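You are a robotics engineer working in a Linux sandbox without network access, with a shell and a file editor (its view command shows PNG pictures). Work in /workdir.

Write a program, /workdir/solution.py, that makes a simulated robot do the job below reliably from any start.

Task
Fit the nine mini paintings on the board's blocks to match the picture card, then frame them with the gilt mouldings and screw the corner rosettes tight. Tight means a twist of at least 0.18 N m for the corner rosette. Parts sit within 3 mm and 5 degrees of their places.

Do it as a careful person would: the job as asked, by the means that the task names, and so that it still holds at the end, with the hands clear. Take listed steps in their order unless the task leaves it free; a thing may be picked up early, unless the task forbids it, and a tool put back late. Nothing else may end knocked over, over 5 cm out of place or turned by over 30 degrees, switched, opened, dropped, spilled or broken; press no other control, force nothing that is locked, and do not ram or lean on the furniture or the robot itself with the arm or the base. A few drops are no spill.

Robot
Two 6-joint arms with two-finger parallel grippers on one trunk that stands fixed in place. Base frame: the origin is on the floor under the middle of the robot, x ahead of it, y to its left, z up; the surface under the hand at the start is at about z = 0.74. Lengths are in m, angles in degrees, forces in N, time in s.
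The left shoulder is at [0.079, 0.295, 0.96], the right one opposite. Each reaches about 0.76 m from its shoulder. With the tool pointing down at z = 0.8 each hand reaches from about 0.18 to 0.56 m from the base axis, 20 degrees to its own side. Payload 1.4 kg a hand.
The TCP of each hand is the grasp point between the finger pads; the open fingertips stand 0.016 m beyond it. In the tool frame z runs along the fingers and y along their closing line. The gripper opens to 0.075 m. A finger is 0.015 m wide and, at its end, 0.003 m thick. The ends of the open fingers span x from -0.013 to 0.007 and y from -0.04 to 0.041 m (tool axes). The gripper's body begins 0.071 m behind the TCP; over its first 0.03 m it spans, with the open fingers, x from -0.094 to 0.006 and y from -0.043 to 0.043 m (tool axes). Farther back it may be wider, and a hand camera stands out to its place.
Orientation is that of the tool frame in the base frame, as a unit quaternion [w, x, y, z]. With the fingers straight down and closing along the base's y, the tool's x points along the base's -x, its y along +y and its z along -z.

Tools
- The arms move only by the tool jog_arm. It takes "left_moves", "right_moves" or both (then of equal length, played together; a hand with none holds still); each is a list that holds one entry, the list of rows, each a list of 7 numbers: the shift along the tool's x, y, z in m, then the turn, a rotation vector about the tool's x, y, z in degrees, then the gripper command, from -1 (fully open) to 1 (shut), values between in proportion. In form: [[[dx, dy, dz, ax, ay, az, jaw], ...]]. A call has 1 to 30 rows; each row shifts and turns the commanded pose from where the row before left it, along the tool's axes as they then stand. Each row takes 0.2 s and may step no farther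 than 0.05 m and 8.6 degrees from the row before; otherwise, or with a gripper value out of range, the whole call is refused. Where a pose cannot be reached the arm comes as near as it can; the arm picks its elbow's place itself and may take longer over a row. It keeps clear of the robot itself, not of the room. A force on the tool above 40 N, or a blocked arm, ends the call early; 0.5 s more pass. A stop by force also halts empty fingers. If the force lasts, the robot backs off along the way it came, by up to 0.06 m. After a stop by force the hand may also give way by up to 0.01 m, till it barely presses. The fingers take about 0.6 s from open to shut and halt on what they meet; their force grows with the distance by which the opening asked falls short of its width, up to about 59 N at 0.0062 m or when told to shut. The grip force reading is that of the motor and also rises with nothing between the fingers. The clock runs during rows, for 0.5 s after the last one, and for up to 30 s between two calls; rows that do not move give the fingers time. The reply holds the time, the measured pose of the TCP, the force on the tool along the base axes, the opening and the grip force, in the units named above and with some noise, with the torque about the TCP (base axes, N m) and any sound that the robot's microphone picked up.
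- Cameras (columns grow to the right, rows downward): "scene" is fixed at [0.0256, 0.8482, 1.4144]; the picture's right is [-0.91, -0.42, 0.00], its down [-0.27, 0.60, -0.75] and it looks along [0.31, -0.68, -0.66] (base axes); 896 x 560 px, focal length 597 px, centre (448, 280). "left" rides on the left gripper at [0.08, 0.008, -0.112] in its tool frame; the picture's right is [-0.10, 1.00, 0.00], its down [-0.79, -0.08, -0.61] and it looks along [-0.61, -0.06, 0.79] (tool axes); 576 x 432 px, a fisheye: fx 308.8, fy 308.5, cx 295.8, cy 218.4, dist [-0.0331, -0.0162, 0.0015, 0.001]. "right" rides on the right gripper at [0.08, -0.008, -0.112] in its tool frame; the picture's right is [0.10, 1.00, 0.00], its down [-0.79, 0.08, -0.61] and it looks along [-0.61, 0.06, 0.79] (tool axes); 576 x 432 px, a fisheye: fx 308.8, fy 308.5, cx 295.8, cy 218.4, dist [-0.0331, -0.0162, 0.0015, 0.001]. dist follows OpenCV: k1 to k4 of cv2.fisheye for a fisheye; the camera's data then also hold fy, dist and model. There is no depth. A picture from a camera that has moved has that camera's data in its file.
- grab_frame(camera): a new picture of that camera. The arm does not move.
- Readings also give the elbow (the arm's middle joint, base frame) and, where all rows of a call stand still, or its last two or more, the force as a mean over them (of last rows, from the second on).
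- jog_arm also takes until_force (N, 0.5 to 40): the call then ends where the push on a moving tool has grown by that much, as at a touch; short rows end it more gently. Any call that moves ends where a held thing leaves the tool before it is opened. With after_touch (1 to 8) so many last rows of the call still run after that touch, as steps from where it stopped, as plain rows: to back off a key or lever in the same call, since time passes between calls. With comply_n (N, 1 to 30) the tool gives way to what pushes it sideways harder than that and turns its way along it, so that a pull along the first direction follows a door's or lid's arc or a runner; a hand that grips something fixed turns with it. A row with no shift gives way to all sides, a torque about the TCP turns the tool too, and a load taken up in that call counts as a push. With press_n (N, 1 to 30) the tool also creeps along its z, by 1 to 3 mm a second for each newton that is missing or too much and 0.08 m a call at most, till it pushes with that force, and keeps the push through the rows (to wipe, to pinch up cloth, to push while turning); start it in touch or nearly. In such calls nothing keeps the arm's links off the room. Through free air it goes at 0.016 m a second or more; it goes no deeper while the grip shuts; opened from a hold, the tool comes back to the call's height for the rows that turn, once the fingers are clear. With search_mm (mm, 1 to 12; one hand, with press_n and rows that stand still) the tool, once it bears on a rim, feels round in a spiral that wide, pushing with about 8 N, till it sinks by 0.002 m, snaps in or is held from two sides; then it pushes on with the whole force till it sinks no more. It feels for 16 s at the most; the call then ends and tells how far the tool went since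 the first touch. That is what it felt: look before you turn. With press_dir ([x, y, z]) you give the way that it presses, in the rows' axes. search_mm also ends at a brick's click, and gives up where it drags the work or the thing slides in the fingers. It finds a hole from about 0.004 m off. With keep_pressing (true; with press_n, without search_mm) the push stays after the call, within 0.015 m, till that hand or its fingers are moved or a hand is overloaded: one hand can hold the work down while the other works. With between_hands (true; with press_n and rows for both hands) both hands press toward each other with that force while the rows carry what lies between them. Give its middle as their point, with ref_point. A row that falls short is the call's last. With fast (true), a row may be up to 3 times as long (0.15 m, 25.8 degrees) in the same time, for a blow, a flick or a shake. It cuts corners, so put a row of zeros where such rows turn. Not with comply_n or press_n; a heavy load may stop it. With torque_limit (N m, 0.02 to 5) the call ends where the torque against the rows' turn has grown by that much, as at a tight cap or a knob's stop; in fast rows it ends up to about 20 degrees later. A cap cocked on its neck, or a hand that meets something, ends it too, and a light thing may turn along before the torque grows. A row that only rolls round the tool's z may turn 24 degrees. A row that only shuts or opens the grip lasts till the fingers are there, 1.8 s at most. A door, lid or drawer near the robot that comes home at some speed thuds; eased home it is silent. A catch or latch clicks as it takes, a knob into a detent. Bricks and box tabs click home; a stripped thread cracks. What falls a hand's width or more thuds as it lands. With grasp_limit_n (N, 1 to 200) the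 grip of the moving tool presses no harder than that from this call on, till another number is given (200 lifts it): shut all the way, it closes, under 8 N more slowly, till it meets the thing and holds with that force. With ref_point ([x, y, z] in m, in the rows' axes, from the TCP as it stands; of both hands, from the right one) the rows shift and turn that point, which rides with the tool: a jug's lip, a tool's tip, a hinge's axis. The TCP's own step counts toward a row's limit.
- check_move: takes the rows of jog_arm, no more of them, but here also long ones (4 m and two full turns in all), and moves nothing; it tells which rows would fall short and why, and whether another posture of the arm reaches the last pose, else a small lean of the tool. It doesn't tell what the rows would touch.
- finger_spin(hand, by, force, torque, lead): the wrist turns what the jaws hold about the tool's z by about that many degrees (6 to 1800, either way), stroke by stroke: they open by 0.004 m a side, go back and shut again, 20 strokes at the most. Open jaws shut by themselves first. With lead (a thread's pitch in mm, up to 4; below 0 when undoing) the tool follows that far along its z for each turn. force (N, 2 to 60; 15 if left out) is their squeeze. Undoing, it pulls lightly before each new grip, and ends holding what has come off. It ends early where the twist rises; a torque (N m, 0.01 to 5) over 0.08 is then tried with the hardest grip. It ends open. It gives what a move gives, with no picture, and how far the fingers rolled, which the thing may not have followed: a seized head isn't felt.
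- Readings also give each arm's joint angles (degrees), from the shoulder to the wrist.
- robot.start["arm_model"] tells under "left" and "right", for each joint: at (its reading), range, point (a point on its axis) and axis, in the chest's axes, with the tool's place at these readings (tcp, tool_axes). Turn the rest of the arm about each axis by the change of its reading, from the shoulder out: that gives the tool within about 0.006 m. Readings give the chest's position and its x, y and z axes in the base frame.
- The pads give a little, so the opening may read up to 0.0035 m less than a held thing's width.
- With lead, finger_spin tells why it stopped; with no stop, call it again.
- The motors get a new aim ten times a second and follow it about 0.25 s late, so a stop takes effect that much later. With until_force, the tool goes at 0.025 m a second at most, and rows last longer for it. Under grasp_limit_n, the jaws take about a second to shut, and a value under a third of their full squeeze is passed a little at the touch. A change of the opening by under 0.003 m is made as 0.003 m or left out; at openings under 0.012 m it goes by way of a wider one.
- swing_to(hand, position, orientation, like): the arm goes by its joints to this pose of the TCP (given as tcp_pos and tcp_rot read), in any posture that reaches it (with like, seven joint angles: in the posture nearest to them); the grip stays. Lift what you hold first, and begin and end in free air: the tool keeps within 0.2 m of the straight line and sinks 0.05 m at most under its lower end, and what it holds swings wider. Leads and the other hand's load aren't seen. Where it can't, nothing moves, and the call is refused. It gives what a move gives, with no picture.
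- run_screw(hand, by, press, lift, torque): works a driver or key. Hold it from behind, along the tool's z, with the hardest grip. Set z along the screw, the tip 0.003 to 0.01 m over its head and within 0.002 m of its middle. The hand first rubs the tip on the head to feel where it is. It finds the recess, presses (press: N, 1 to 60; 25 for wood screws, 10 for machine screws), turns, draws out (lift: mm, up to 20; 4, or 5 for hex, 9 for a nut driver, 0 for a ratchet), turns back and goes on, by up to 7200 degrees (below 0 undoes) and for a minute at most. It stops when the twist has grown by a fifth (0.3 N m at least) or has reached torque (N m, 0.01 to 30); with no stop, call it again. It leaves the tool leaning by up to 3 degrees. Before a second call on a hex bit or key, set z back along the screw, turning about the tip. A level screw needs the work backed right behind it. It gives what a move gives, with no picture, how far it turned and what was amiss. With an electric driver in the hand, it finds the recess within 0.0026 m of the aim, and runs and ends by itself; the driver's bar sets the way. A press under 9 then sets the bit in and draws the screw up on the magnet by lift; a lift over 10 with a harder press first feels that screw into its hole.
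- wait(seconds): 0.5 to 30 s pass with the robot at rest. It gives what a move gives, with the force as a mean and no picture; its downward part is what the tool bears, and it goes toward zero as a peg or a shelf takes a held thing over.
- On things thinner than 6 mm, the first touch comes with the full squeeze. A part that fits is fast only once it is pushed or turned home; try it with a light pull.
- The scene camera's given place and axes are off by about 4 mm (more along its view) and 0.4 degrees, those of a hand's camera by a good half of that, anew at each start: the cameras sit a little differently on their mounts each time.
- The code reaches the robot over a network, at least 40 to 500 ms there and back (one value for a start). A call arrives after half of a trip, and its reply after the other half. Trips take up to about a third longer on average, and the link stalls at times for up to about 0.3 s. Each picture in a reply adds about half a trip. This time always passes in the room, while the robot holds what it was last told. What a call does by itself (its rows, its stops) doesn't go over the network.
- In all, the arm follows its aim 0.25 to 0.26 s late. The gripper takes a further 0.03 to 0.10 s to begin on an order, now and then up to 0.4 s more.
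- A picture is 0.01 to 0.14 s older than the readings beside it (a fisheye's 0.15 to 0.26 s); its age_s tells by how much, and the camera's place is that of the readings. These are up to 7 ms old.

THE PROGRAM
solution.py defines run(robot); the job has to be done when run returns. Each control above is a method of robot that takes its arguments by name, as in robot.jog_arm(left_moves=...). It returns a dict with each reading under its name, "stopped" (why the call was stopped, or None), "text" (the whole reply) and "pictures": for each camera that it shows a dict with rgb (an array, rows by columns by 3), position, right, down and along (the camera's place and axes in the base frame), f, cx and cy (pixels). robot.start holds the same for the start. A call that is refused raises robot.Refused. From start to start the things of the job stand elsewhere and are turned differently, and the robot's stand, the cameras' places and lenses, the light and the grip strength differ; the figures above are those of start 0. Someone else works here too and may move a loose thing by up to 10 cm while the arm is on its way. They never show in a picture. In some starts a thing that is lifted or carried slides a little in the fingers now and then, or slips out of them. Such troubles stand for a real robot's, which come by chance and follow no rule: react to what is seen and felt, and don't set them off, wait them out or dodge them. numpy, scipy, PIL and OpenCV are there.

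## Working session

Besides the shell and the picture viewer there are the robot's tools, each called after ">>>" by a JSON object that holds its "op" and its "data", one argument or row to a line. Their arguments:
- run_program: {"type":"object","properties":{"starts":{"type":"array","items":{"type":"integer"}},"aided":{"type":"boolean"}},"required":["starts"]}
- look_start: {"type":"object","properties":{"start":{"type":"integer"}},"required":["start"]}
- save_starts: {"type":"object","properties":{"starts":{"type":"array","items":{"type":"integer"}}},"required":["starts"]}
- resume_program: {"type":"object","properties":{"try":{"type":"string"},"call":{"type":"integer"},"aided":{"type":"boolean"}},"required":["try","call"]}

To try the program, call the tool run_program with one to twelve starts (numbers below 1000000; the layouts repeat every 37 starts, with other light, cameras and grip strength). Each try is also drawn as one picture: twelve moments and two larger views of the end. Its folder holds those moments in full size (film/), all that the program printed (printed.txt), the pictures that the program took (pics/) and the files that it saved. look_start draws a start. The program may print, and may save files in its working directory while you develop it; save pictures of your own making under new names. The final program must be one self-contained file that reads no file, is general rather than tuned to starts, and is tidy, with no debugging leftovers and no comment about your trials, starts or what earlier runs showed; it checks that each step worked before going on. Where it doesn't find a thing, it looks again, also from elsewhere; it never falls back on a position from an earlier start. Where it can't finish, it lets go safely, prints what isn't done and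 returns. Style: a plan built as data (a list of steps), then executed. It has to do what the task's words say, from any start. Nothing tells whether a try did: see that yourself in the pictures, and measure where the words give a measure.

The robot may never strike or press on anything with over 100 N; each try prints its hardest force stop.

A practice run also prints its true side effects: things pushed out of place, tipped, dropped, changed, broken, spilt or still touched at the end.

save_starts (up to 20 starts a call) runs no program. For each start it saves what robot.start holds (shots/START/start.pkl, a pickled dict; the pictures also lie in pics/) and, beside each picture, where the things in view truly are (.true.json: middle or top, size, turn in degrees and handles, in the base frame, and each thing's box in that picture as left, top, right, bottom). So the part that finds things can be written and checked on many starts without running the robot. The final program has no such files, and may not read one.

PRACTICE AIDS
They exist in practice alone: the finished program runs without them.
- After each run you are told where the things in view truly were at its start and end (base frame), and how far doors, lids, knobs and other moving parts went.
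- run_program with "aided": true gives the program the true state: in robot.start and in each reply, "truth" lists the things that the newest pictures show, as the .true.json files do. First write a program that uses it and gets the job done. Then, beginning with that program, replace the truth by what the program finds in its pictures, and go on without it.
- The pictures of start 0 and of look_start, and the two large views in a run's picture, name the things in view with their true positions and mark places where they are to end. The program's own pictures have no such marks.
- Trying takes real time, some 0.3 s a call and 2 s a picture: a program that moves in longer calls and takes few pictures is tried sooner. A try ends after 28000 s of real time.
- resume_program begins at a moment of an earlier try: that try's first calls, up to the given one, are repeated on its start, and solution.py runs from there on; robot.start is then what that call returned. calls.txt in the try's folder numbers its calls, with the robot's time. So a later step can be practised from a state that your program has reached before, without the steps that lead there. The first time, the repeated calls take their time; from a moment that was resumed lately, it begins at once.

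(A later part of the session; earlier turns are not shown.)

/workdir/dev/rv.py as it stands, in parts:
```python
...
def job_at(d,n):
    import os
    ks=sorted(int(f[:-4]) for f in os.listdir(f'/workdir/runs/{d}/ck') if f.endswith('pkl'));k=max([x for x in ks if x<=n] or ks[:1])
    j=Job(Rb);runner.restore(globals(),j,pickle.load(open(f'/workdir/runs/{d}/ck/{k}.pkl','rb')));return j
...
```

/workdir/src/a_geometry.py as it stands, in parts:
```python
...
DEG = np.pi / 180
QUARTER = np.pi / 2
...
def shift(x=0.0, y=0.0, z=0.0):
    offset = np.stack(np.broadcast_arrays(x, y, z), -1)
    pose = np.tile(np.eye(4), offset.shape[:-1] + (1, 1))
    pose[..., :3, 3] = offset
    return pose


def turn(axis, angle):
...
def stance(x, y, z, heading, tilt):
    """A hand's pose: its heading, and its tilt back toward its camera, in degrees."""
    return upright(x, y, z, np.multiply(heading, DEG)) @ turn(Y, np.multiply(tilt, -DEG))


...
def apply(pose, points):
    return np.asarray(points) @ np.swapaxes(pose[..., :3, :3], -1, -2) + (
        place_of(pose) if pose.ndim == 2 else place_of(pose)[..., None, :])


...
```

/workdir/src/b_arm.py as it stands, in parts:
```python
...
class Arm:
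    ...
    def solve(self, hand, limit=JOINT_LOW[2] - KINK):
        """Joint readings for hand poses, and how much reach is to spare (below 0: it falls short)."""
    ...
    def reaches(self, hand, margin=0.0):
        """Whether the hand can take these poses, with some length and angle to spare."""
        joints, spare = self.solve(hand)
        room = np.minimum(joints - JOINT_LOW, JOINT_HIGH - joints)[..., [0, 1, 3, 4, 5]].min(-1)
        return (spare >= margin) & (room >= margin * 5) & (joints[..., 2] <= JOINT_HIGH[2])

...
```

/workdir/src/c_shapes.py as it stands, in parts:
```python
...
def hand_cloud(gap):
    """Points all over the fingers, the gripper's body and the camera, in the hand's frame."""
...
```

```bash
cd /workdir; cat src/f_scene.py
```

```text
# ---------------------------------------------------------------------------------------- scene

GRAIN = 2 * MM
GRID_X, GRID_Y = np.meshgrid(np.arange(550) * GRAIN, np.arange(-450, 451) * GRAIN)


@dataclass(eq=False)
class Part:
    """A part, its pose while it lies at a known spot, and where it was last known to be.
    Once it is fitted, its place is the pose in the board's frame where it belongs. One that lies or is held askew
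    has a pose as if it were flat."""
    kind: Kind
    front: list
    pose: np.ndarray = None
    last_known: np.ndarray = None
    place: np.ndarray = None
    face_down: bool = False
    askew: bool = False
    sought: bool = False
    checked: bool = False
    tight: bool = False

    @property
    def shape(self):
        return BACKS.get(self.kind, self.front) if self.face_down else self.front

    @property
    def hull(self):
        return apply(self.pose, self.shape[0].hull)

    @property
    def lies_flat(self):
        return self.pose[2, 3] < TABLE + 6 * MM and lean_of(self.pose) < 3 * DEG

    @property
    def gilt(self):
        """Points around all that looks gilt on it."""
        if self.kind is not PAINTING:
            return self.hull
        art = self.front[0].colour
        y, x = (np.argwhere(giltness(art) > 0.5).T / (len(art) - 1) - 0.5) * PAINTING.width
        return apply(self.pose, np.c_[x, y, 0 * x + 0.012])

    @property
    def looks(self):
        return self.shape if self.place is None else {MOULDING: LAID_MOULDING, ROSETTE: SET_ROSETTE}.get(self.kind, self.shape)

    def pattern(self, ground):
        return Pattern(self.shape, 2 * MM if self.kind is ROSETTE else 2.5 * MM, 3, ground)

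    def lose(self, near=None):
        self.last_known, self.pose, self.place = self.pose if near is None else near, None, None
        self.sought = self.checked = self.tight = False


def cells_of(points):
    """The columns and rows of the scene's maps at which points lie."""
    cells = np.round(points[..., :2] / GRAIN).astype(np.int32) + np.int32([0, len(GRID_X) // 2])
    return np.clip(cells, 0, np.int32(GRID_X.shape[::-1]) - 1)


def at(chart, points):
    cells = cells_of(points)
    return chart[cells[..., 1], cells[..., 0]]


def blank():
    return np.zeros(GRID_X.shape, np.float32)


def paint(chart, points, value):
    return cv2.fillConvexPoly(chart, cv2.convexHull(cells_of(points)), float(value))


def widened(chart, by):
    size = 2 * round(by / GRAIN) + 1
    return cv2.dilate(chart, cv2.getStructuringElement(cv2.MORPH_ELLIPSE, (size, size)))


def blueness_in(view, height, clear):
    """A map of how blue a view shows the points at some height, and a map of where it shows them."""
    pixels, eye = view.pixels(np.dstack([GRID_X, GRID_Y, height + 0 * GRID_X])), place_of(view.camera)
    return (np.log(sample(view.rgb, pixels) + 8) @ np.float32([-1, 0, 1]),
            (sample(clear, pixels) > 0) & (np.hypot(GRID_X - eye[0], GRID_Y - eye[1]) < 0.6))


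def search_card(view):
    """The rough pose of the framed picture on the card."""
    pattern = Pattern(CARD, 4 * MM, 3)
    planes = [upright(x, 0, TABLE, yaw * DEG - QUARTER) @ CARD_STAND for x in np.arange(0.5, 0.9, 0.025) for yaw in (-9, 0, 9)]
    return max((search(view, [pattern], plane, (0.45, 0.02), [0])[0] for plane in planes), key=lambda match: match[0])[2]


def sight_card(view, guess):
    """The pose of the framed picture on the card near a guess, or None."""
    found = fit(view, CARD, guess, (6 * MM, 12 * MM, 4 * DEG, 2 * DEG))
    found = fit(view, CARD, found.pose, (3 * MM, 8 * MM, 2 * DEG, 1 * DEG))
    return found.pose if found.count > 200 and found.support > 0.8 else None


def read_artworks(views, card):
    """The card's nine artworks, each from the nearest view that shows it whole."""
    sightings, arts = [(view, sight_card(view, card)) for view in views], []
    for row, column in CELLS:
        tiles = [(view, pose @ shift(-column * TILE_PITCH, row * TILE_PITCH)) for view, pose in sightings if pose is not None]
        tiles.sort(key=lambda tile: norm(place_of(tile[0].camera) - place_of(tile[1])))
        faces = [view.flatten(tile, TILE_HALF, TILE_HALF / 20) for view, tile in tiles]
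        arts += [rgb for rgb, usable in faces if usable.mean() > 0.98][:1]
    return arts


def fit_mitres(view, pose, spread, clear):
    """Fits only the ends of a moulding, which may lie farther along it by some spread."""
    return fit_within(view, MITRES, pose, np.diag([spread, 0.5 * MM, 1e-4, 1e-4, 1e-4, 1e-4]), clear)


def shows_face(view, part, pose):
    """Whether a part shows the side that it is taken to: a rosette its red gem or its dark hole, a painting its plain back."""
    def colours(outline, height):
        points = apply(pose, np.c_[outline, [height] * len(outline)])
        return (sample(view.rgb, view.pixels(points)[None])[0] + 8)[view.shows(points) | ~view.shows(points).any()]
    if part.kind is not ROSETTE:
        in_sight = view.shows(apply(pose, part.shape[0].hull)).mean() > 0.75 and unit(place_of(inv(pose) @ view.camera))[Z] > 0.4
        hues = (np.log(colours(np.vstack([disc(0.02, 24), disc(8 * MM, 8)]), 0.012)) @ OPPONENT)[:, 1:]
        return part.shape is part.front or in_sight and hues.std(0).max() < 0.04
    hole, gem, rim = (np.median(colours(disc(radius, 12), 0.012), 0) for radius in (1.5 * MM, 3.3 * MM, 0.011))
    is_red = gem[0] / rim[0] > 1.12 * gem[1] / rim[1]
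    return not is_red and hole[0] < 0.72 * rim[0] if part.face_down else is_red


def is_plain(view, pose):
    """Whether a close view shows a moulding's plain back rather than its beads."""
    rgb, usable = view.flatten(pose @ shift(z=0.012), (0.095, 0.0075), 1 * MM)
    shown, shade = usable.min(0) > 0, np.log(rgb.sum(-1) + 24)
    return shown.sum() > 30 and np.median((shade - cv2.blur(shade, (9, 9))).std(0)[shown]) < 0.045


def giltness(rgb):
    """How far each pixel has the colour of gilt, from -1 to 1."""
    red, green, blue = np.moveaxis(np.log(rgb + 8), -1, 0)
    return np.clip(np.minimum(green - blue - 0.58, 0.22 - abs(red - green - 0.32)) / 0.08, -1, 1)


class Scene:
    """What is known of the table: where the card, the board and the parts are."""

    def __init__(self):
        self.card = self.board = self.board_home = self.working_pose = None
        self.paintings, self.parts = [], []
        self.off_table = blank()
        self.card_relief = np.float32(np.clip((GRID_X - 0.54) * np.tan(60 * DEG), 0, 0.29))  # until the card is found

    def loose(self, kind=None):
        return [part for part in self.parts if part.place is None and kind in (None, part.kind)]

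    def lying(self):
        """The loose parts whose pose is known."""
        return [part for part in self.loose() if part.pose is not None]

    def lost(self):
        return [part for part in self.loose() if part.pose is None]

    def unsought(self):
        """The lost parts that have not yet been looked for all over the table."""
        return [part for part in self.lost() if not part.sought]

    def strays(self):
        return [part for part in self.lying() if part.askew or self.over_board(part.pose)]

    def upturned(self):
        return [part for part in self.lying() if part.face_down]

    def fitted(self, kind=None):
        return [part for part in self.parts if part.place is not None and kind in (None, part.kind)]

    def rosettes_on(self, place):
        """The rosettes that are fitted over the ends of a moulding's place."""
        return [part for part in self.fitted(ROSETTE) if miss(part.place, place)[0] < 0.15]

    def is_clamped(self, moulding):
        return any(rosette.tight for rosette in self.rosettes_on(moulding.place))

    def place_near(self, part):
        """The free place that a loose part has all but reached, or None."""
        period = np.pi if part.kind is MOULDING else 2 * np.pi
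        for place in [PAINTING_PLACES[self.paintings.index(part)]] if part.kind is PAINTING else PLACES[part.kind]:
            aside, above, _ = miss(part.pose, self.board @ place)
            aligned = part.kind is ROSETTE or abs(wrap(yaw_of(inv(self.board @ place) @ part.pose), period)) < 6 * DEG
            if not self.part_at(place) and aside < 0.014 and above < 3.5 * MM and aligned:
                return place
        return None

    def doubt_all(self):
        for part in self.parts:
            part.checked = False

    def part_at(self, place):
        return next((part for part in self.parts if part.place is place), None)

    def set_card(self, card):
        self.card, foot = card, levelled(card @ shift(0, -0.154))
        across, behind, _ = np.moveaxis(apply(inv(foot), np.dstack([GRID_X, GRID_Y, 0 * GRID_X])), -1, 0)
        self.card_relief = np.float32(np.clip((behind + 0.008) * np.tan(60 * DEG), 0, 0.29) * (abs(across - 0.06) < 0.23))

    def set_board(self, board):
        """Takes in a new pose of the board; what lies on it has gone along."""
        for part in self.parts:
            if part.pose is not None and self.over_board(part.pose):
                part.pose = board @ inv(self.board) @ part.pose
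        self.board = board

    def over_board(self, pose):
        return bool(BOARD[0].covers(place_of(inv(self.board) @ pose)[:2], 5 * MM))

    def overlaps_board(self, part, pose):
        return BOARD[0].covers(apply(inv(self.board) @ pose, part.shape[0].hull)[:, :2], -6 * MM).any()

    def set_table(self, views):
        """Finds the table's top: the patch around the board that has the colour next to the board."""
        blueness, shown = map(np.array, zip(*(blueness_in(view, TABLE, view.clear) for view in views)))
        count = shown.sum(0)
        blueness = (blueness * shown).sum(0) / (count + 1e-6)
        board = paint(blank(), apply(self.board, BOARD[0].hull), 1)
        usual = np.median(blueness[(widened(board, 0.06) > widened(board, 0.02)) & (count > 0)])
        blue = cv2.morphologyEx(np.uint8((blueness > usual - 0.18) & (count > 0)), cv2.MORPH_OPEN, np.ones((9, 9)))
        _, patches = cv2.connectedComponents(blue | np.uint8(widened(board, 0.03)))
        top = (patches == at(patches, place_of(self.board))) & (blue > 0)
        top &= GRID_X > np.median(top.argmax(1)[top.any(1)]) * GRAIN - 4 * MM
        self.off_table = cv2.fillConvexPoly(blank() + 1, cv2.convexHull(np.int32(np.argwhere(top)[:, ::-1])), 0)

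    def search_standing(self, views):
        """Where most views show something unknown standing on the table (x across it), or None."""
        open_table, votes, count = widened(self.off_table + self.card_relief, 0.01) == 0, blank(), blank()
        for view in views:
            blueness, shown = blueness_in(view, TABLE + 0.012, self.unhidden(view, None, True))
            shown &= open_table
            if shown.any():
                votes += shown & (blueness < np.median(blueness[shown]) - 0.3)
                count += shown
        _, patches = cv2.connectedComponents(np.uint8((votes >= 3) & (votes > 0.7 * count)))
        sizes = np.bincount(patches.ravel())
        sizes[patches[widened(np.float32(~open_table), GRAIN) > 0]] = 0
        if sizes.max() < 20:
            return None
        points = np.dstack([GRID_X, GRID_Y])[patches == sizes.argmax()]
        across = np.linalg.eigh(np.cov(points.T))[1][:, 0]
        return upright(*points.mean(0), TABLE, np.arctan2(*across[::-1]))

    def relief(self, without=None):
        """A map of how high things stand over the table."""
        bodies = [] if self.board is None else [apply(self.board, prism.hull) for prism in BOARD + STUDS]
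        bodies += [part.hull for part in self.parts if part is not without and part.pose is not None]
        heights = blank()
        for points in sorted(bodies, key=lambda points: points[:, 2].max()):
            paint(heights, points, points[:, 2].max() - TABLE)
        return np.maximum(heights, self.card_relief)

    def unhidden(self, view, without=None, beside_board=False):
        """The usable pixels of a view, less those that other loose parts or rosettes, the hand's load and perhaps the board cover."""
        hulls = [part.hull for part in self.parts if part is not without and part.pose is not None
                 and (part.place is None or part.kind is ROSETTE or beside_board)]
        if view.arm.held not in (None, without):
            hulls.append(apply(view.hand @ view.arm.load, view.arm.held.shape[0].hull))
        return view.without(hulls + [apply(self.board, BOARD[0].hull)] * beside_board)

    def shape_of(self, parts):
        """Some fitted parts as one shape, in the board's frame."""
        return [prism.moved(levelled(inv(self.board) @ part.pose)) for part in parts for prism in part.looks]

    def sight_board(self, view, spread=3 * MM, guess=None):
        """Measures the board anew in a view; loose mouldings guide the fit only roughly. The fewer edges
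        agree, the more a painting's face has to bear it out. Returns whether that worked."""
        guess, clear = on_table(self.board if guess is None else guess), self.unhidden(view)
        shape, height, lean = BOARD + self.shape_of(self.fitted()), 2 * MM, 0.4 * DEG
        firm = shape
        if self.fitted(MOULDING):
            firm, height, lean = self.shape_of(self.fitted(PAINTING)), 0.4 * MM, 0.12 * DEG
        found = fit(view, shape, guess, (spread, height, lean, spread * 5), clear)
        found = fit(view, firm, found.pose, (1.2 * MM, height, lean, 0.4 * DEG), clear)
        faces = [likeness(view, found.pose @ part.place, [part.front[0].colour])[0, 0] for part in self.fitted(PAINTING)]
        good = found.count >= 60 and found.support > (np.interp(max(faces), (0.4, 0.75), (0.75, 0.4)) if any(faces) else 0.6)
        if good:
            self.set_board(found.pose)
        return good

    def search_board(self, view):
        """Searches a view for the board around its last place. Returns whether it was found."""
        pattern = Pattern(BOARD + self.shape_of(self.fitted()), 3 * MM, 4)
        score, _, pose = search(view, [pattern], self.board @ shift(z=BLOCK_TOP), (0.14, 0.14), np.arange(-40, 41, 4) * DEG)[0]
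        return score > 0.25 and self.sight_board(view, 5 * MM, pose @ shift(z=-BLOCK_TOP))

    def sight(self, view, part, guess, spread=5 * MM, height=1.5 * MM, lean=0.3 * DEG):
        """Measures a part near a guess. Returns its fit if the picture bears it out, else None."""
        clear = self.unhidden(view, part, not self.over_board(guess))
        twist = 1e-4 if part.kind is ROSETTE else spread / norm(part.shape[0].outline[0])
        rough = fit(view, part.shape, guess, (spread, height, lean, twist), clear).pose
        if part.kind is MOULDING:
            rough = max((fit_mitres(view, rough @ shift(along), 8 * MM, clear) for along in (0, -0.02, 0.02)), key=lambda found: found.count).pose
        found = fit(view, part.shape, rough, (1.5 * MM, height, lean, min(twist, 1 * DEG)), clear)
        enough = 0.65
        if part.kind is ROSETTE and self.over_board(guess):  # its rim may be gold on gold
            enough -= 0.25 * (fit(view, part.shape[1:], found.pose, (0.4 * MM, 1e-5, 1e-5, 1e-4), clear).support > 0.8)
        return found if found.count >= 45 * enough and found.support >= enough and found.pose[2, 3] > TABLE - 0.011 else None

    def sits(self, view, part):
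        """Whether a view shows a fitted painting on its block, or a rosette on its stud."""
        place = self.board @ part.place
        if part.kind is PAINTING:
            found = self.sight(view, part, place, 2 * MM, 2 * MM, 1.5 * DEG)
            good = found and self.recognise(view, found) is part and np.less(miss(found.pose, place), (2.2 * MM, 4 * MM, 3 * DEG)).all()
        else:
            spread = np.diag([1 * MM, 1 * MM, 4 * MM, 1e-3, 1e-3, 1e-3])
            found = fit_within(view, GEM, place @ shift(z=-5 * MM), spread, view.clear)
            aside, above, _ = miss(found.pose, place)
            good = found.support > 0.65 and shows_face(view, part, found.pose) and aside < 2.5 * MM and above < 2 * MM
        if good:
            part.pose = found.pose
        return bool(good)

    def gaps(self, view, part):
        """How far outward of its place each end of a laid moulding lies, or None. It goes by
        the paintings and by the edge that the moulding turns away from the camera."""
        clear = view.without([rosette.hull for rosette in self.fitted(ROSETTE)])
        board = fit(view, self.shape_of(self.fitted(PAINTING)), self.board, (1.5 * MM, 1.5 * MM, 0.3 * DEG, 0.5 * DEG), clear).pose
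        place = board @ part.place
        edge = INNER_EDGE if place_of(inv(place) @ view.camera)[Y] > 0 else OUTER_EDGE
        found = fit(view, edge, place, (3 * MM, 1e-5, 1e-5, 1.2 * DEG), clear)
        if found.count < 35 or found.support < 0.7:
            return None
        part.pose = self.board @ inv(board) @ found.pose
        return apply(inv(place) @ found.pose, MOULDING_ENDS)[:, Y]

    def recognise(self, view, found):
        """Which painting a fit shows, or None. It turns the fit upright."""
        scores = likeness(view, found.pose, [painting.front[0].colour for painting in self.paintings])
        index, quarters = np.unravel_index(scores.argmax(), scores.shape)
        found.pose = found.pose @ turn(Z, quarters * QUARTER)
        return self.paintings[index] if scores.max() > 0.6 else None

    def identify(self, view, part, guess, height, lean):
        """Like sight, but it also makes sure which painting it is, and which way round and up a part lies."""
        turns = {PAINTING: range(0, 90, 15), MOULDING: (0, 180), ROSETTE: (0,)}[part.kind]
        fits = [self.sight(view, part, guess @ turn(Z, angle * DEG), 4 * MM, height, lean) for angle in turns]
        fits = [found for found in fits if found and shows_face(view, part, found.pose)]
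        if part.kind is MOULDING:
            clear = self.unhidden(view, part, not self.over_board(guess))
            fits = [fit_mitres(view, found.pose, 1 * MM, clear) for found in fits]
            fits = [found for found in fits if found.count >= 12 and found.support > 0.6]
        found = max(fits, key=lambda found: found.count, default=None)
        if found and part.kind is PAINTING and self.recognise(view, found) is not (None if part.face_down else part):
            return None
        return found

    def resting(self, view, part, pose):
        """Moves a pose along the line of sight until a part would rest there on what is known to lie under it."""
        relief, sight = self.relief(part), place_of(view.camera) - place_of(pose)
        points = np.vstack([part.shape[0].hull * (share, share, 0) for share in (0, 0.4, 0.8)])
        for _ in range(2):
            *slope, height = linprog((0, 0, 1), -points - (0, 0, 1), -at(relief, apply(pose, points)), bounds=[(-0.2, 0.2)] * 2 + [(6 * MM, 1)]).x
            pose = shift(*(TABLE + height - pose[2, 3]) * sight / sight[Z]) @ pose
        return pose @ turn(Y, -slope[X]) @ turn(X, slope[Y]) if height > 6 * MM else pose

    def search_parts(self, views, parts, anyhow=False):
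        """Searches views for parts that lie flat on the table, or anyhow on top of something."""
        level, height, lean = (TABLE + 0.02, 5 * MM, 8 * DEG) if anyhow else (TABLE, 1.5 * MM, 0.3 * DEG)
        for kind, (least, ground) in product((PAINTING, MOULDING, ROSETTE), ((0.3, DARK) if anyhow else (0.55, BLUE), (0.3, BLUE))):
            for view in views:
                wanted = [part for part in parts if part.kind is kind and part.pose is None]
                models, most = (wanted, 1 + 2 * anyhow) if kind is PAINTING else (wanted[:1], 6)
                middle = place_of(view.camera) - 0.5 * (view.camera[2, 3] - TABLE) * view.hand[:3, 2] / view.hand[2, 2]
                matches = search(view, [model.pattern(ground) for model in models], shift(*middle[:2], level + 0.01), (0.26, 0.26),
                                 np.multiply(kind.yaws, DEG), most, self.unhidden(view)) if models else []
                for score, index, pose in matches:
                    part = wanted[index] if kind is PAINTING else next((part for part in wanted if part.pose is None), wanted[0])
                    if part.pose is None and score > least and not self.taken(pose, kind) and (anyhow or not self.over_board(pose)):
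                        guess = pose @ shift(z=-0.01)
                        found = self.identify(view, part, self.resting(view, part, guess) if anyhow else guess, height, lean)
                        if found and not self.taken(found.pose, kind) and (anyhow or not self.overlaps_board(part, found.pose)):
                            part.pose, part.askew = found.pose, False
                            self.refine(views, part, height, lean)

    def search_askew(self, sightings, part, random):
        """Searches around its last place for a gilt part that lies anyhow: for the pose in which it covers gilt, other than that
        of known things, in all of some views. Each view comes with the board's pose in it, which brings the views into line."""
        known = [apply(self.card, CARD_SHEET)] + [other.gilt for other in self.parts if other.pose is not None and len(other.gilt)]
        frames = [(view, board @ inv(self.board)) for view, board in sightings]
        charts = [cv2.GaussianBlur(giltness(view.rgb) * view.without([apply(frame, hull) for hull in known]), (0, 0), 1) for view, frame in frames]
        relief, middle = self.relief() + self.off_table, shift(z=-6.5 * MM)
        body = (apply(middle, part.front[0].hull) * (0.92, 0.8, 0.7))[::3]

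        def gilt(steps, points):
            x, y, z, yaw, pitch, roll = steps.T
            points = apply(upright(x, y, z, yaw) @ turn(Y, pitch) @ turn(X, roll), points)
            buried = points[..., Z] < TABLE + at(relief, points) - 3 * MM
            return np.array([sample(chart, view.pixels(apply(frame, points))) - buried for chart, (view, frame) in zip(charts, frames)]).mean(2)

        steps = random.uniform((-0.2, -0.2, 0.006, 0, 0, 0), (0.2, 0.2, 0.045, np.pi, 0, 2 * np.pi), (30000, 6))
        steps, points = steps + (*place_of(part.last_known)[:2], TABLE, 0, 0, 0), np.outer(np.linspace(-0.9, 0.9, 7), body.max(0) * (1, 0, 0))
        for scale in np.geomspace(1.2, 0.1, 16):
            best, points = steps[np.argsort(-np.maximum(gilt(steps, points), -0.4).sum(0))[:40]], body
            steps = np.vstack([best, best.repeat(25, 0) + scale * random.normal(size=(1000, 6)) * (8 * MM, 8 * MM, 4 * MM, 3 * DEG, 3 * DEG, 30 * DEG)])
        shares = gilt(best[:1], body)
        if (shares > 0.35).sum() >= 3 + (shares < -0.1).sum():
            x, y, z, yaw, pitch, _ = best[0]
            part.pose, part.askew, part.face_down = upright(x, y, z, yaw) @ turn(Y, pitch) @ middle, True, False

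    def review(self, view):
        """Measures the board and the loose parts that should be in plain sight, and searches for those that are gone."""
        if view.shows(place_of(self.board)[None]).all() and view.steepness(self.board) > 0.5:
            self.sight_board(view, 6 * MM)
        for part in self.lying():
            if not part.askew and view.shows(part.hull).all() and view.steepness(part.pose) > 0.5:
                found = self.sight(view, part, on_table(part.pose) if part.lies_flat else part.pose, 5 * MM, 1.5 * MM, 0.5 * DEG)
                if found:
                    part.pose = found.pose
                else:
                    part.lose()
        for face_down, anyhow in product((False, True), repeat=2):
            lost = [part for part in self.lost() if part.kind is not MOULDING or not (face_down or anyhow)]
            for part in lost:
                part.face_down = face_down
            self.search_parts([view], lost, anyhow)

    def refine(self, views, part, height, lean):
        """Measures a part again in the view that shows it best."""
        def worth(view):
            return view.shows(part.hull).mean() ** 3 * view.steepness(part.pose) / norm(place_of(view.camera) - place_of(part.pose))
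        found = self.identify(max(views, key=worth), part, part.pose, height, lean)
        if found:
            part.pose = found.pose

    def taken(self, pose, kind):
        """Whether this spot is off the table, or the card or another loose part is there, or a rosette's own like."""
        return at(self.card_relief + self.off_table, place_of(pose)) > 0.02 or any(
            part.shape[0].covers(place_of(inv(part.pose) @ pose)[:2], 4 * MM)
            for part in self.parts if part.pose is not None and (part.place is None or part.kind is kind is ROSETTE))
```

```bash
cd /workdir; cat dev/t_flip.py; cat dev/build.py; cat dev/rv.py | head -60
```

```text
import sys,os
from rv import *
class Halt(Exception): pass
for run,n in (('051_start3716',450),('050_start3704',300),('050_start3707',300)):
  for idx in (9,11,10,8):
    j=job_at(run,n);S=j.scene;p=S.parts[idx]
    if p.place is not None or p.pose is None: continue
    p.face_down=True
    def take(h): print(run,idx,p.kind.name,'hop',h.arm.name,'e%.1f'%h.effort,h.final,np.round(place_of(h.source),2),np.round(place_of(h.target),2),'grasp',fmt(h.grasp));raise Halt
    def push(*a): print(run,idx,'push');raise Halt
    j.take=take;j.push=push
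    osp=Room.spots
    t=time.time()
    try: j.turn_over(p)
    except Halt: pass
    except Setback as e: print(run,idx,p.kind.name,e)
    sp,ef=j.room(p).spots(p,p.pose,j.random);print('    spots',len(sp),'finite',np.isfinite(ef).any((1,2)).sum(),'%.1fs'%(time.time()-t))
"""build.py [dev [resume_ck] [patch_module]]"""
import sys;sys.path.insert(0,'/workdir/dev')
from lab import source
s=source();a=sys.argv[1:]
if a:
    ck=a[1] if len(a)>1 and a[1]!='-' else None;pm=a[2] if len(a)>2 else None
    s+=f"\n\nimport sys;sys.path.insert(0,'/workdir/dev')\nimport runner\nplain_run=run\n"+(f"from {pm} import patch\n" if pm else "patch=None\n")+f"run=runner.wrap_run(globals(),{ck!r},patch)\n"
open('/workdir/solution.py','w').write(s);compile(s,'s','exec');print(len(s.splitlines()),'lines')
"""replay helpers for traced runs"""
import sys; sys.path.insert(0,'/workdir/dev')
from lab import *
load(globals())
import runner
WANT_WP=False
START=pickle.load(open('/workdir/shots/0/start.pkl','rb'))
class Rb: start=START
def calls(d):
    f=open(f'/workdir/runs/{d}/calls.pkl','rb');o=[]
    while True:
        try: o.append(pickle.load(f))
        except EOFError: return o
def fmt(T): return np.round(step_of(T)/([MM]*3+[DEG]*3),1)
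def job_at(d,n):
    import os
    ks=sorted(int(f[:-4]) for f in os.listdir(f'/workdir/runs/{d}/ck') if f.endswith('pkl'));k=max([x for x in ks if x<=n] or ks[:1])
    j=Job(Rb);runner.restore(globals(),j,pickle.load(open(f'/workdir/runs/{d}/ck/{k}.pkl','rb')));return j
def view_at(d,n,j=None):
    j=j or job_at(d,n);r=pickle.load(open(f'/workdir/runs/{d}/views/{n}.pkl','rb'));a=j.arms[r['arm']=='right']
    a.joints,a.gap,a.calibration,a.frame,a.given_mount,a.load=r['joints'],r['gap'],r['cal'],r['frame'],r['mount'],r['load']
    if 'slack' in r: a.slack=r['slack']
    P=runner.places(globals());j.scene.board=r['board']
    for p,(T,pl) in zip(j.scene.parts,r['parts']): p.pose=T;p.place=None if pl is None else next(x for x in P if np.allclose(x,pl))
    a.held=None if r['held'] is None else j.scene.parts[r['held']]
    return j,View(a,dict(r['lens'],rgb=cv2.imdecode(r['png'],1)))
def overlay(v,items=(),S=2,clear=None,crop=None):
    im=cv2.resize(v.lens['rgb'],None,fx=S,fy=S,interpolation=cv2.INTER_CUBIC)
    cs,_=cv2.findContours(cv2.resize(v.clear if clear is None else clear,None,fx=S,fy=S),cv2.RETR_LIST,cv2.CHAIN_APPROX_NONE);cv2.drawContours(im,cs,-1,(255,0,255),1)
    for sh,T in items:
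        P=visible_edges(sh,apply(inv(T),place_of(v.camera)))[0]
        for u in (v.pixels(apply(T,P))+.5)*S-.5: cv2.circle(im,tuple(np.round(u*16).astype(int)),12,(0,255,0),-1,cv2.LINE_AA,4)
    if crop is not None:
        c=np.round(v.pixels(np.array(crop[0]))*S).astype(int);h=int(crop[1]*S);im=cv2.copyMakeBorder(im,h,h,h,h,0);c=np.clip(c,0,[int(576*S),int(432*S)]);im=im[c[1]:c[1]+2*h,c[0]:c[0]+2*h]
    return im
def show(d,ns,cols=2,S=1.3,crop=None):
    ims=[]
    for n in ns:
        j,v=view_at(d,n);it=[(BOARD+j.scene.shape_of(j.scene.fitted()),j.scene.board)]+[(p.shape,p.pose) for p in j.scene.loose() if p.pose is not None]
        if v.arm.held: it.append((v.arm.held.shape,v.hand@v.arm.load))
        im=overlay(v,it,S,crop=crop and (place_of(v.hand),crop));cv2.putText(im,str(n),(5,20),0,.7,(255,255,0),2);ims.append(im)
    sheet(ims,'/workdir/tmp/a.png',cols)
def probe_im(v,shape,T,clear,S=3,win=2.5):
    p=Probes(v,shape,T,clear,8);off,st=p.nearest(win);P,O,_=visible_edges(shape,apply(inv(T),place_of(v.camera)));U=v.pixels(apply(T,P))
    im=cv2.resize(v.lens['rgb'],None,fx=S,fy=S,interpolation=cv2.INTER_CUBIC)
    for u,o,s,ok in zip(U,off,st,p.usable):
        if ok: cv2.circle(im,tuple(np.round(((u+.5)*S-.5)*16).astype(int)),16,(0,255,0) if abs(o)<1 and s>.4 else (255,0,0) if s<=.4 else (0,255,255) if o>0 else (255,0,255),-1,cv2.LINE_AA,4)
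    U=U[p.usable];lo=np.maximum((U.min(0)-15)*S,0).astype(int);hi=((U.max(0)+15)*S).astype(int);return im[lo[1]:hi[1],lo[0]:hi[0]]
if __name__=='__main__':
    a=sys.argv;show(a[1],[int(x) for x in a[2].split(',')],int(a[3]) if len(a)>3 else 2,float(a[4]) if len(a)>4 else 1.3,int(a[5]) if len(a)>5 else None)
```

```bash
cd /workdir/dev; cat > t_meet.py <<'E'
from rv import *
j=job_at('051_start3716',450)
L,R=j.arms
np.set_printoptions(linewidth=200,suppress=True)
for x,z in product((0.38,0.44,0.5),(0.88,0.94)):
  print('meeting',x,z)
  for t in (0,10,20,30,40):
    row=[]
    for off in (-0.055,0.055):
      h=shift(x,0,z)@turn(X,-QUARTER)@stance(off,0,0.007,0,t)
      q,sp=L.solve(h);row.append(f"{np.round(q/DEG).astype(int)} sp{sp:.2f} {L.reaches(h,0.02)} low{apply(h,hand_cloud(.075))[:,2].min():.2f}")
    print('  ',t,*row)
E
python t_meet.py
```

```text
meeting 0.38 0.88
   0 [-21  50 136 -99  68 -91] sp0.28 False low0.81 [-16  58 109 -79  73 -91] sp0.17 False low0.81
   10 [ -22   50  144 -106   56  -90] sp0.31 False low0.81 [-16  55 118 -85  62 -90] sp0.20 False low0.81
   20 [ -25   50  151 -112   44  -90] sp0.34 False low0.81 [-18  52 126 -90  51 -90] sp0.23 False low0.81
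   30 [ -30   52  156 -119   29  -90] sp0.36 False low0.81 [-21  51 133 -96  38 -90] sp0.26 False low0.81
   40 [ -36   54  160 -125   12  -90] sp0.38 False low0.81 [ -24   50  139 -101   24  -90] sp0.29 False low0.81
meeting 0.38 0.94
   0 [-21  35 140 -87  68 -91] sp0.28 False low0.87 [-16  46 111 -71  73 -91] sp0.18 True low0.87
   10 [-22  32 147 -92  56 -90] sp0.31 False low0.87 [-16  42 121 -75  62 -90] sp0.21 True low0.87
   20 [-25  30 155 -97  44 -90] sp0.34 False low0.87 [-18  39 129 -80  51 -90] sp0.24 False low0.87
   30 [ -29   29  161 -101   29  -90] sp0.37 False low0.87 [-20  36 136 -84  38 -90] sp0.27 False low0.87
   40 [ -36   29  165 -105   13  -90] sp0.39 False low0.87 [-24  34 143 -88  24 -90] sp0.29 False low0.87
meeting 0.44 0.88
   0 [-18  53 122 -88  71 -91] sp0.22 False low0.81 [-14  65  90 -68  75 -91] sp0.11 True low0.81
   10 [-19  51 130 -94  60 -90] sp0.25 False low0.81 [-14  60 101 -73  64 -90] sp0.15 True low0.81
   20 [ -21   50  138 -100   48  -90] sp0.28 False low0.81 [-15  57 111 -79  53 -90] sp0.18 False low0.81
   30 [ -24   50  144 -106   35  -90] sp0.31 False low0.81 [-18  54 119 -85  41 -90] sp0.21 False low0.81
   40 [ -29   50  149 -111   20  -90] sp0.33 False low0.81 [-21  52 126 -89  28 -90] sp0.23 False low0.81
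meeting 0.44 0.94
   0 [-18  41 125 -78  71 -91] sp0.22 True low0.87 [-14  55  93 -60  75 -91] sp0.12 True low0.87
   10 [-19  37 133 -83  60 -90] sp0.26 False low0.87 [-14  50 104 -66  64 -90] sp0.15 True low0.87
   20 [-20  34 141 -87  48 -90] sp0.29 False low0.87 [-15  45 113 -71  53 -90] sp0.18 True low0.87
   30 [-24  32 148 -92  35 -90] sp0.32 False low0.87 [-17  42 122 -75  41 -90] sp0.21 True low0.87
   40 [-29  30 153 -95  20 -90] sp0.34 False low0.87 [-21  39 128 -79  28 -90] sp0.24 False low0.87
meeting 0.5 0.88
   0 [-16  59 106 -77  73 -91] sp0.16 True low0.81 [-13  75  66 -54  76 -91] sp0.05 True low0.81
   10 [-16  55 115 -83  63 -90] sp0.19 False low0.81 [-13  68  81 -61  66 -91] sp0.09 True low0.81
   20 [-17  53 124 -88  51 -90] sp0.23 False low0.81 [-14  64  92 -68  55 -90] sp0.12 True low0.81
   30 [-20  51 131 -94  39 -90] sp0.25 False low0.81 [-15  60 102 -74  43 -90] sp0.15 True low0.81
   40 [-24  50 137 -99  25 -90] sp0.28 False low0.81 [-18  57 110 -78  31 -90] sp0.17 False low0.81
meeting 0.5 0.94
   0 [-16  48 109 -69  73 -91] sp0.17 True low0.87 [-13  66  70 -48  76 -91] sp0.06 True low0.87
   10 [-16  43 118 -74  63 -90] sp0.20 True low0.87 [-13  59  84 -55  66 -91] sp0.09 True low0.87
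   20 [-17  40 127 -78  51 -90] sp0.23 True low0.87 [-14  54  95 -60  55 -90] sp0.12 True low0.87
   30 [-20  37 134 -83  39 -90] sp0.26 False low0.87 [-15  49 105 -66  43 -90] sp0.15 True low0.87
   40 [-24  34 140 -86  25 -90] sp0.28 False low0.87 [-18  46 113 -70  31 -90] sp0.18 True low0.87
```

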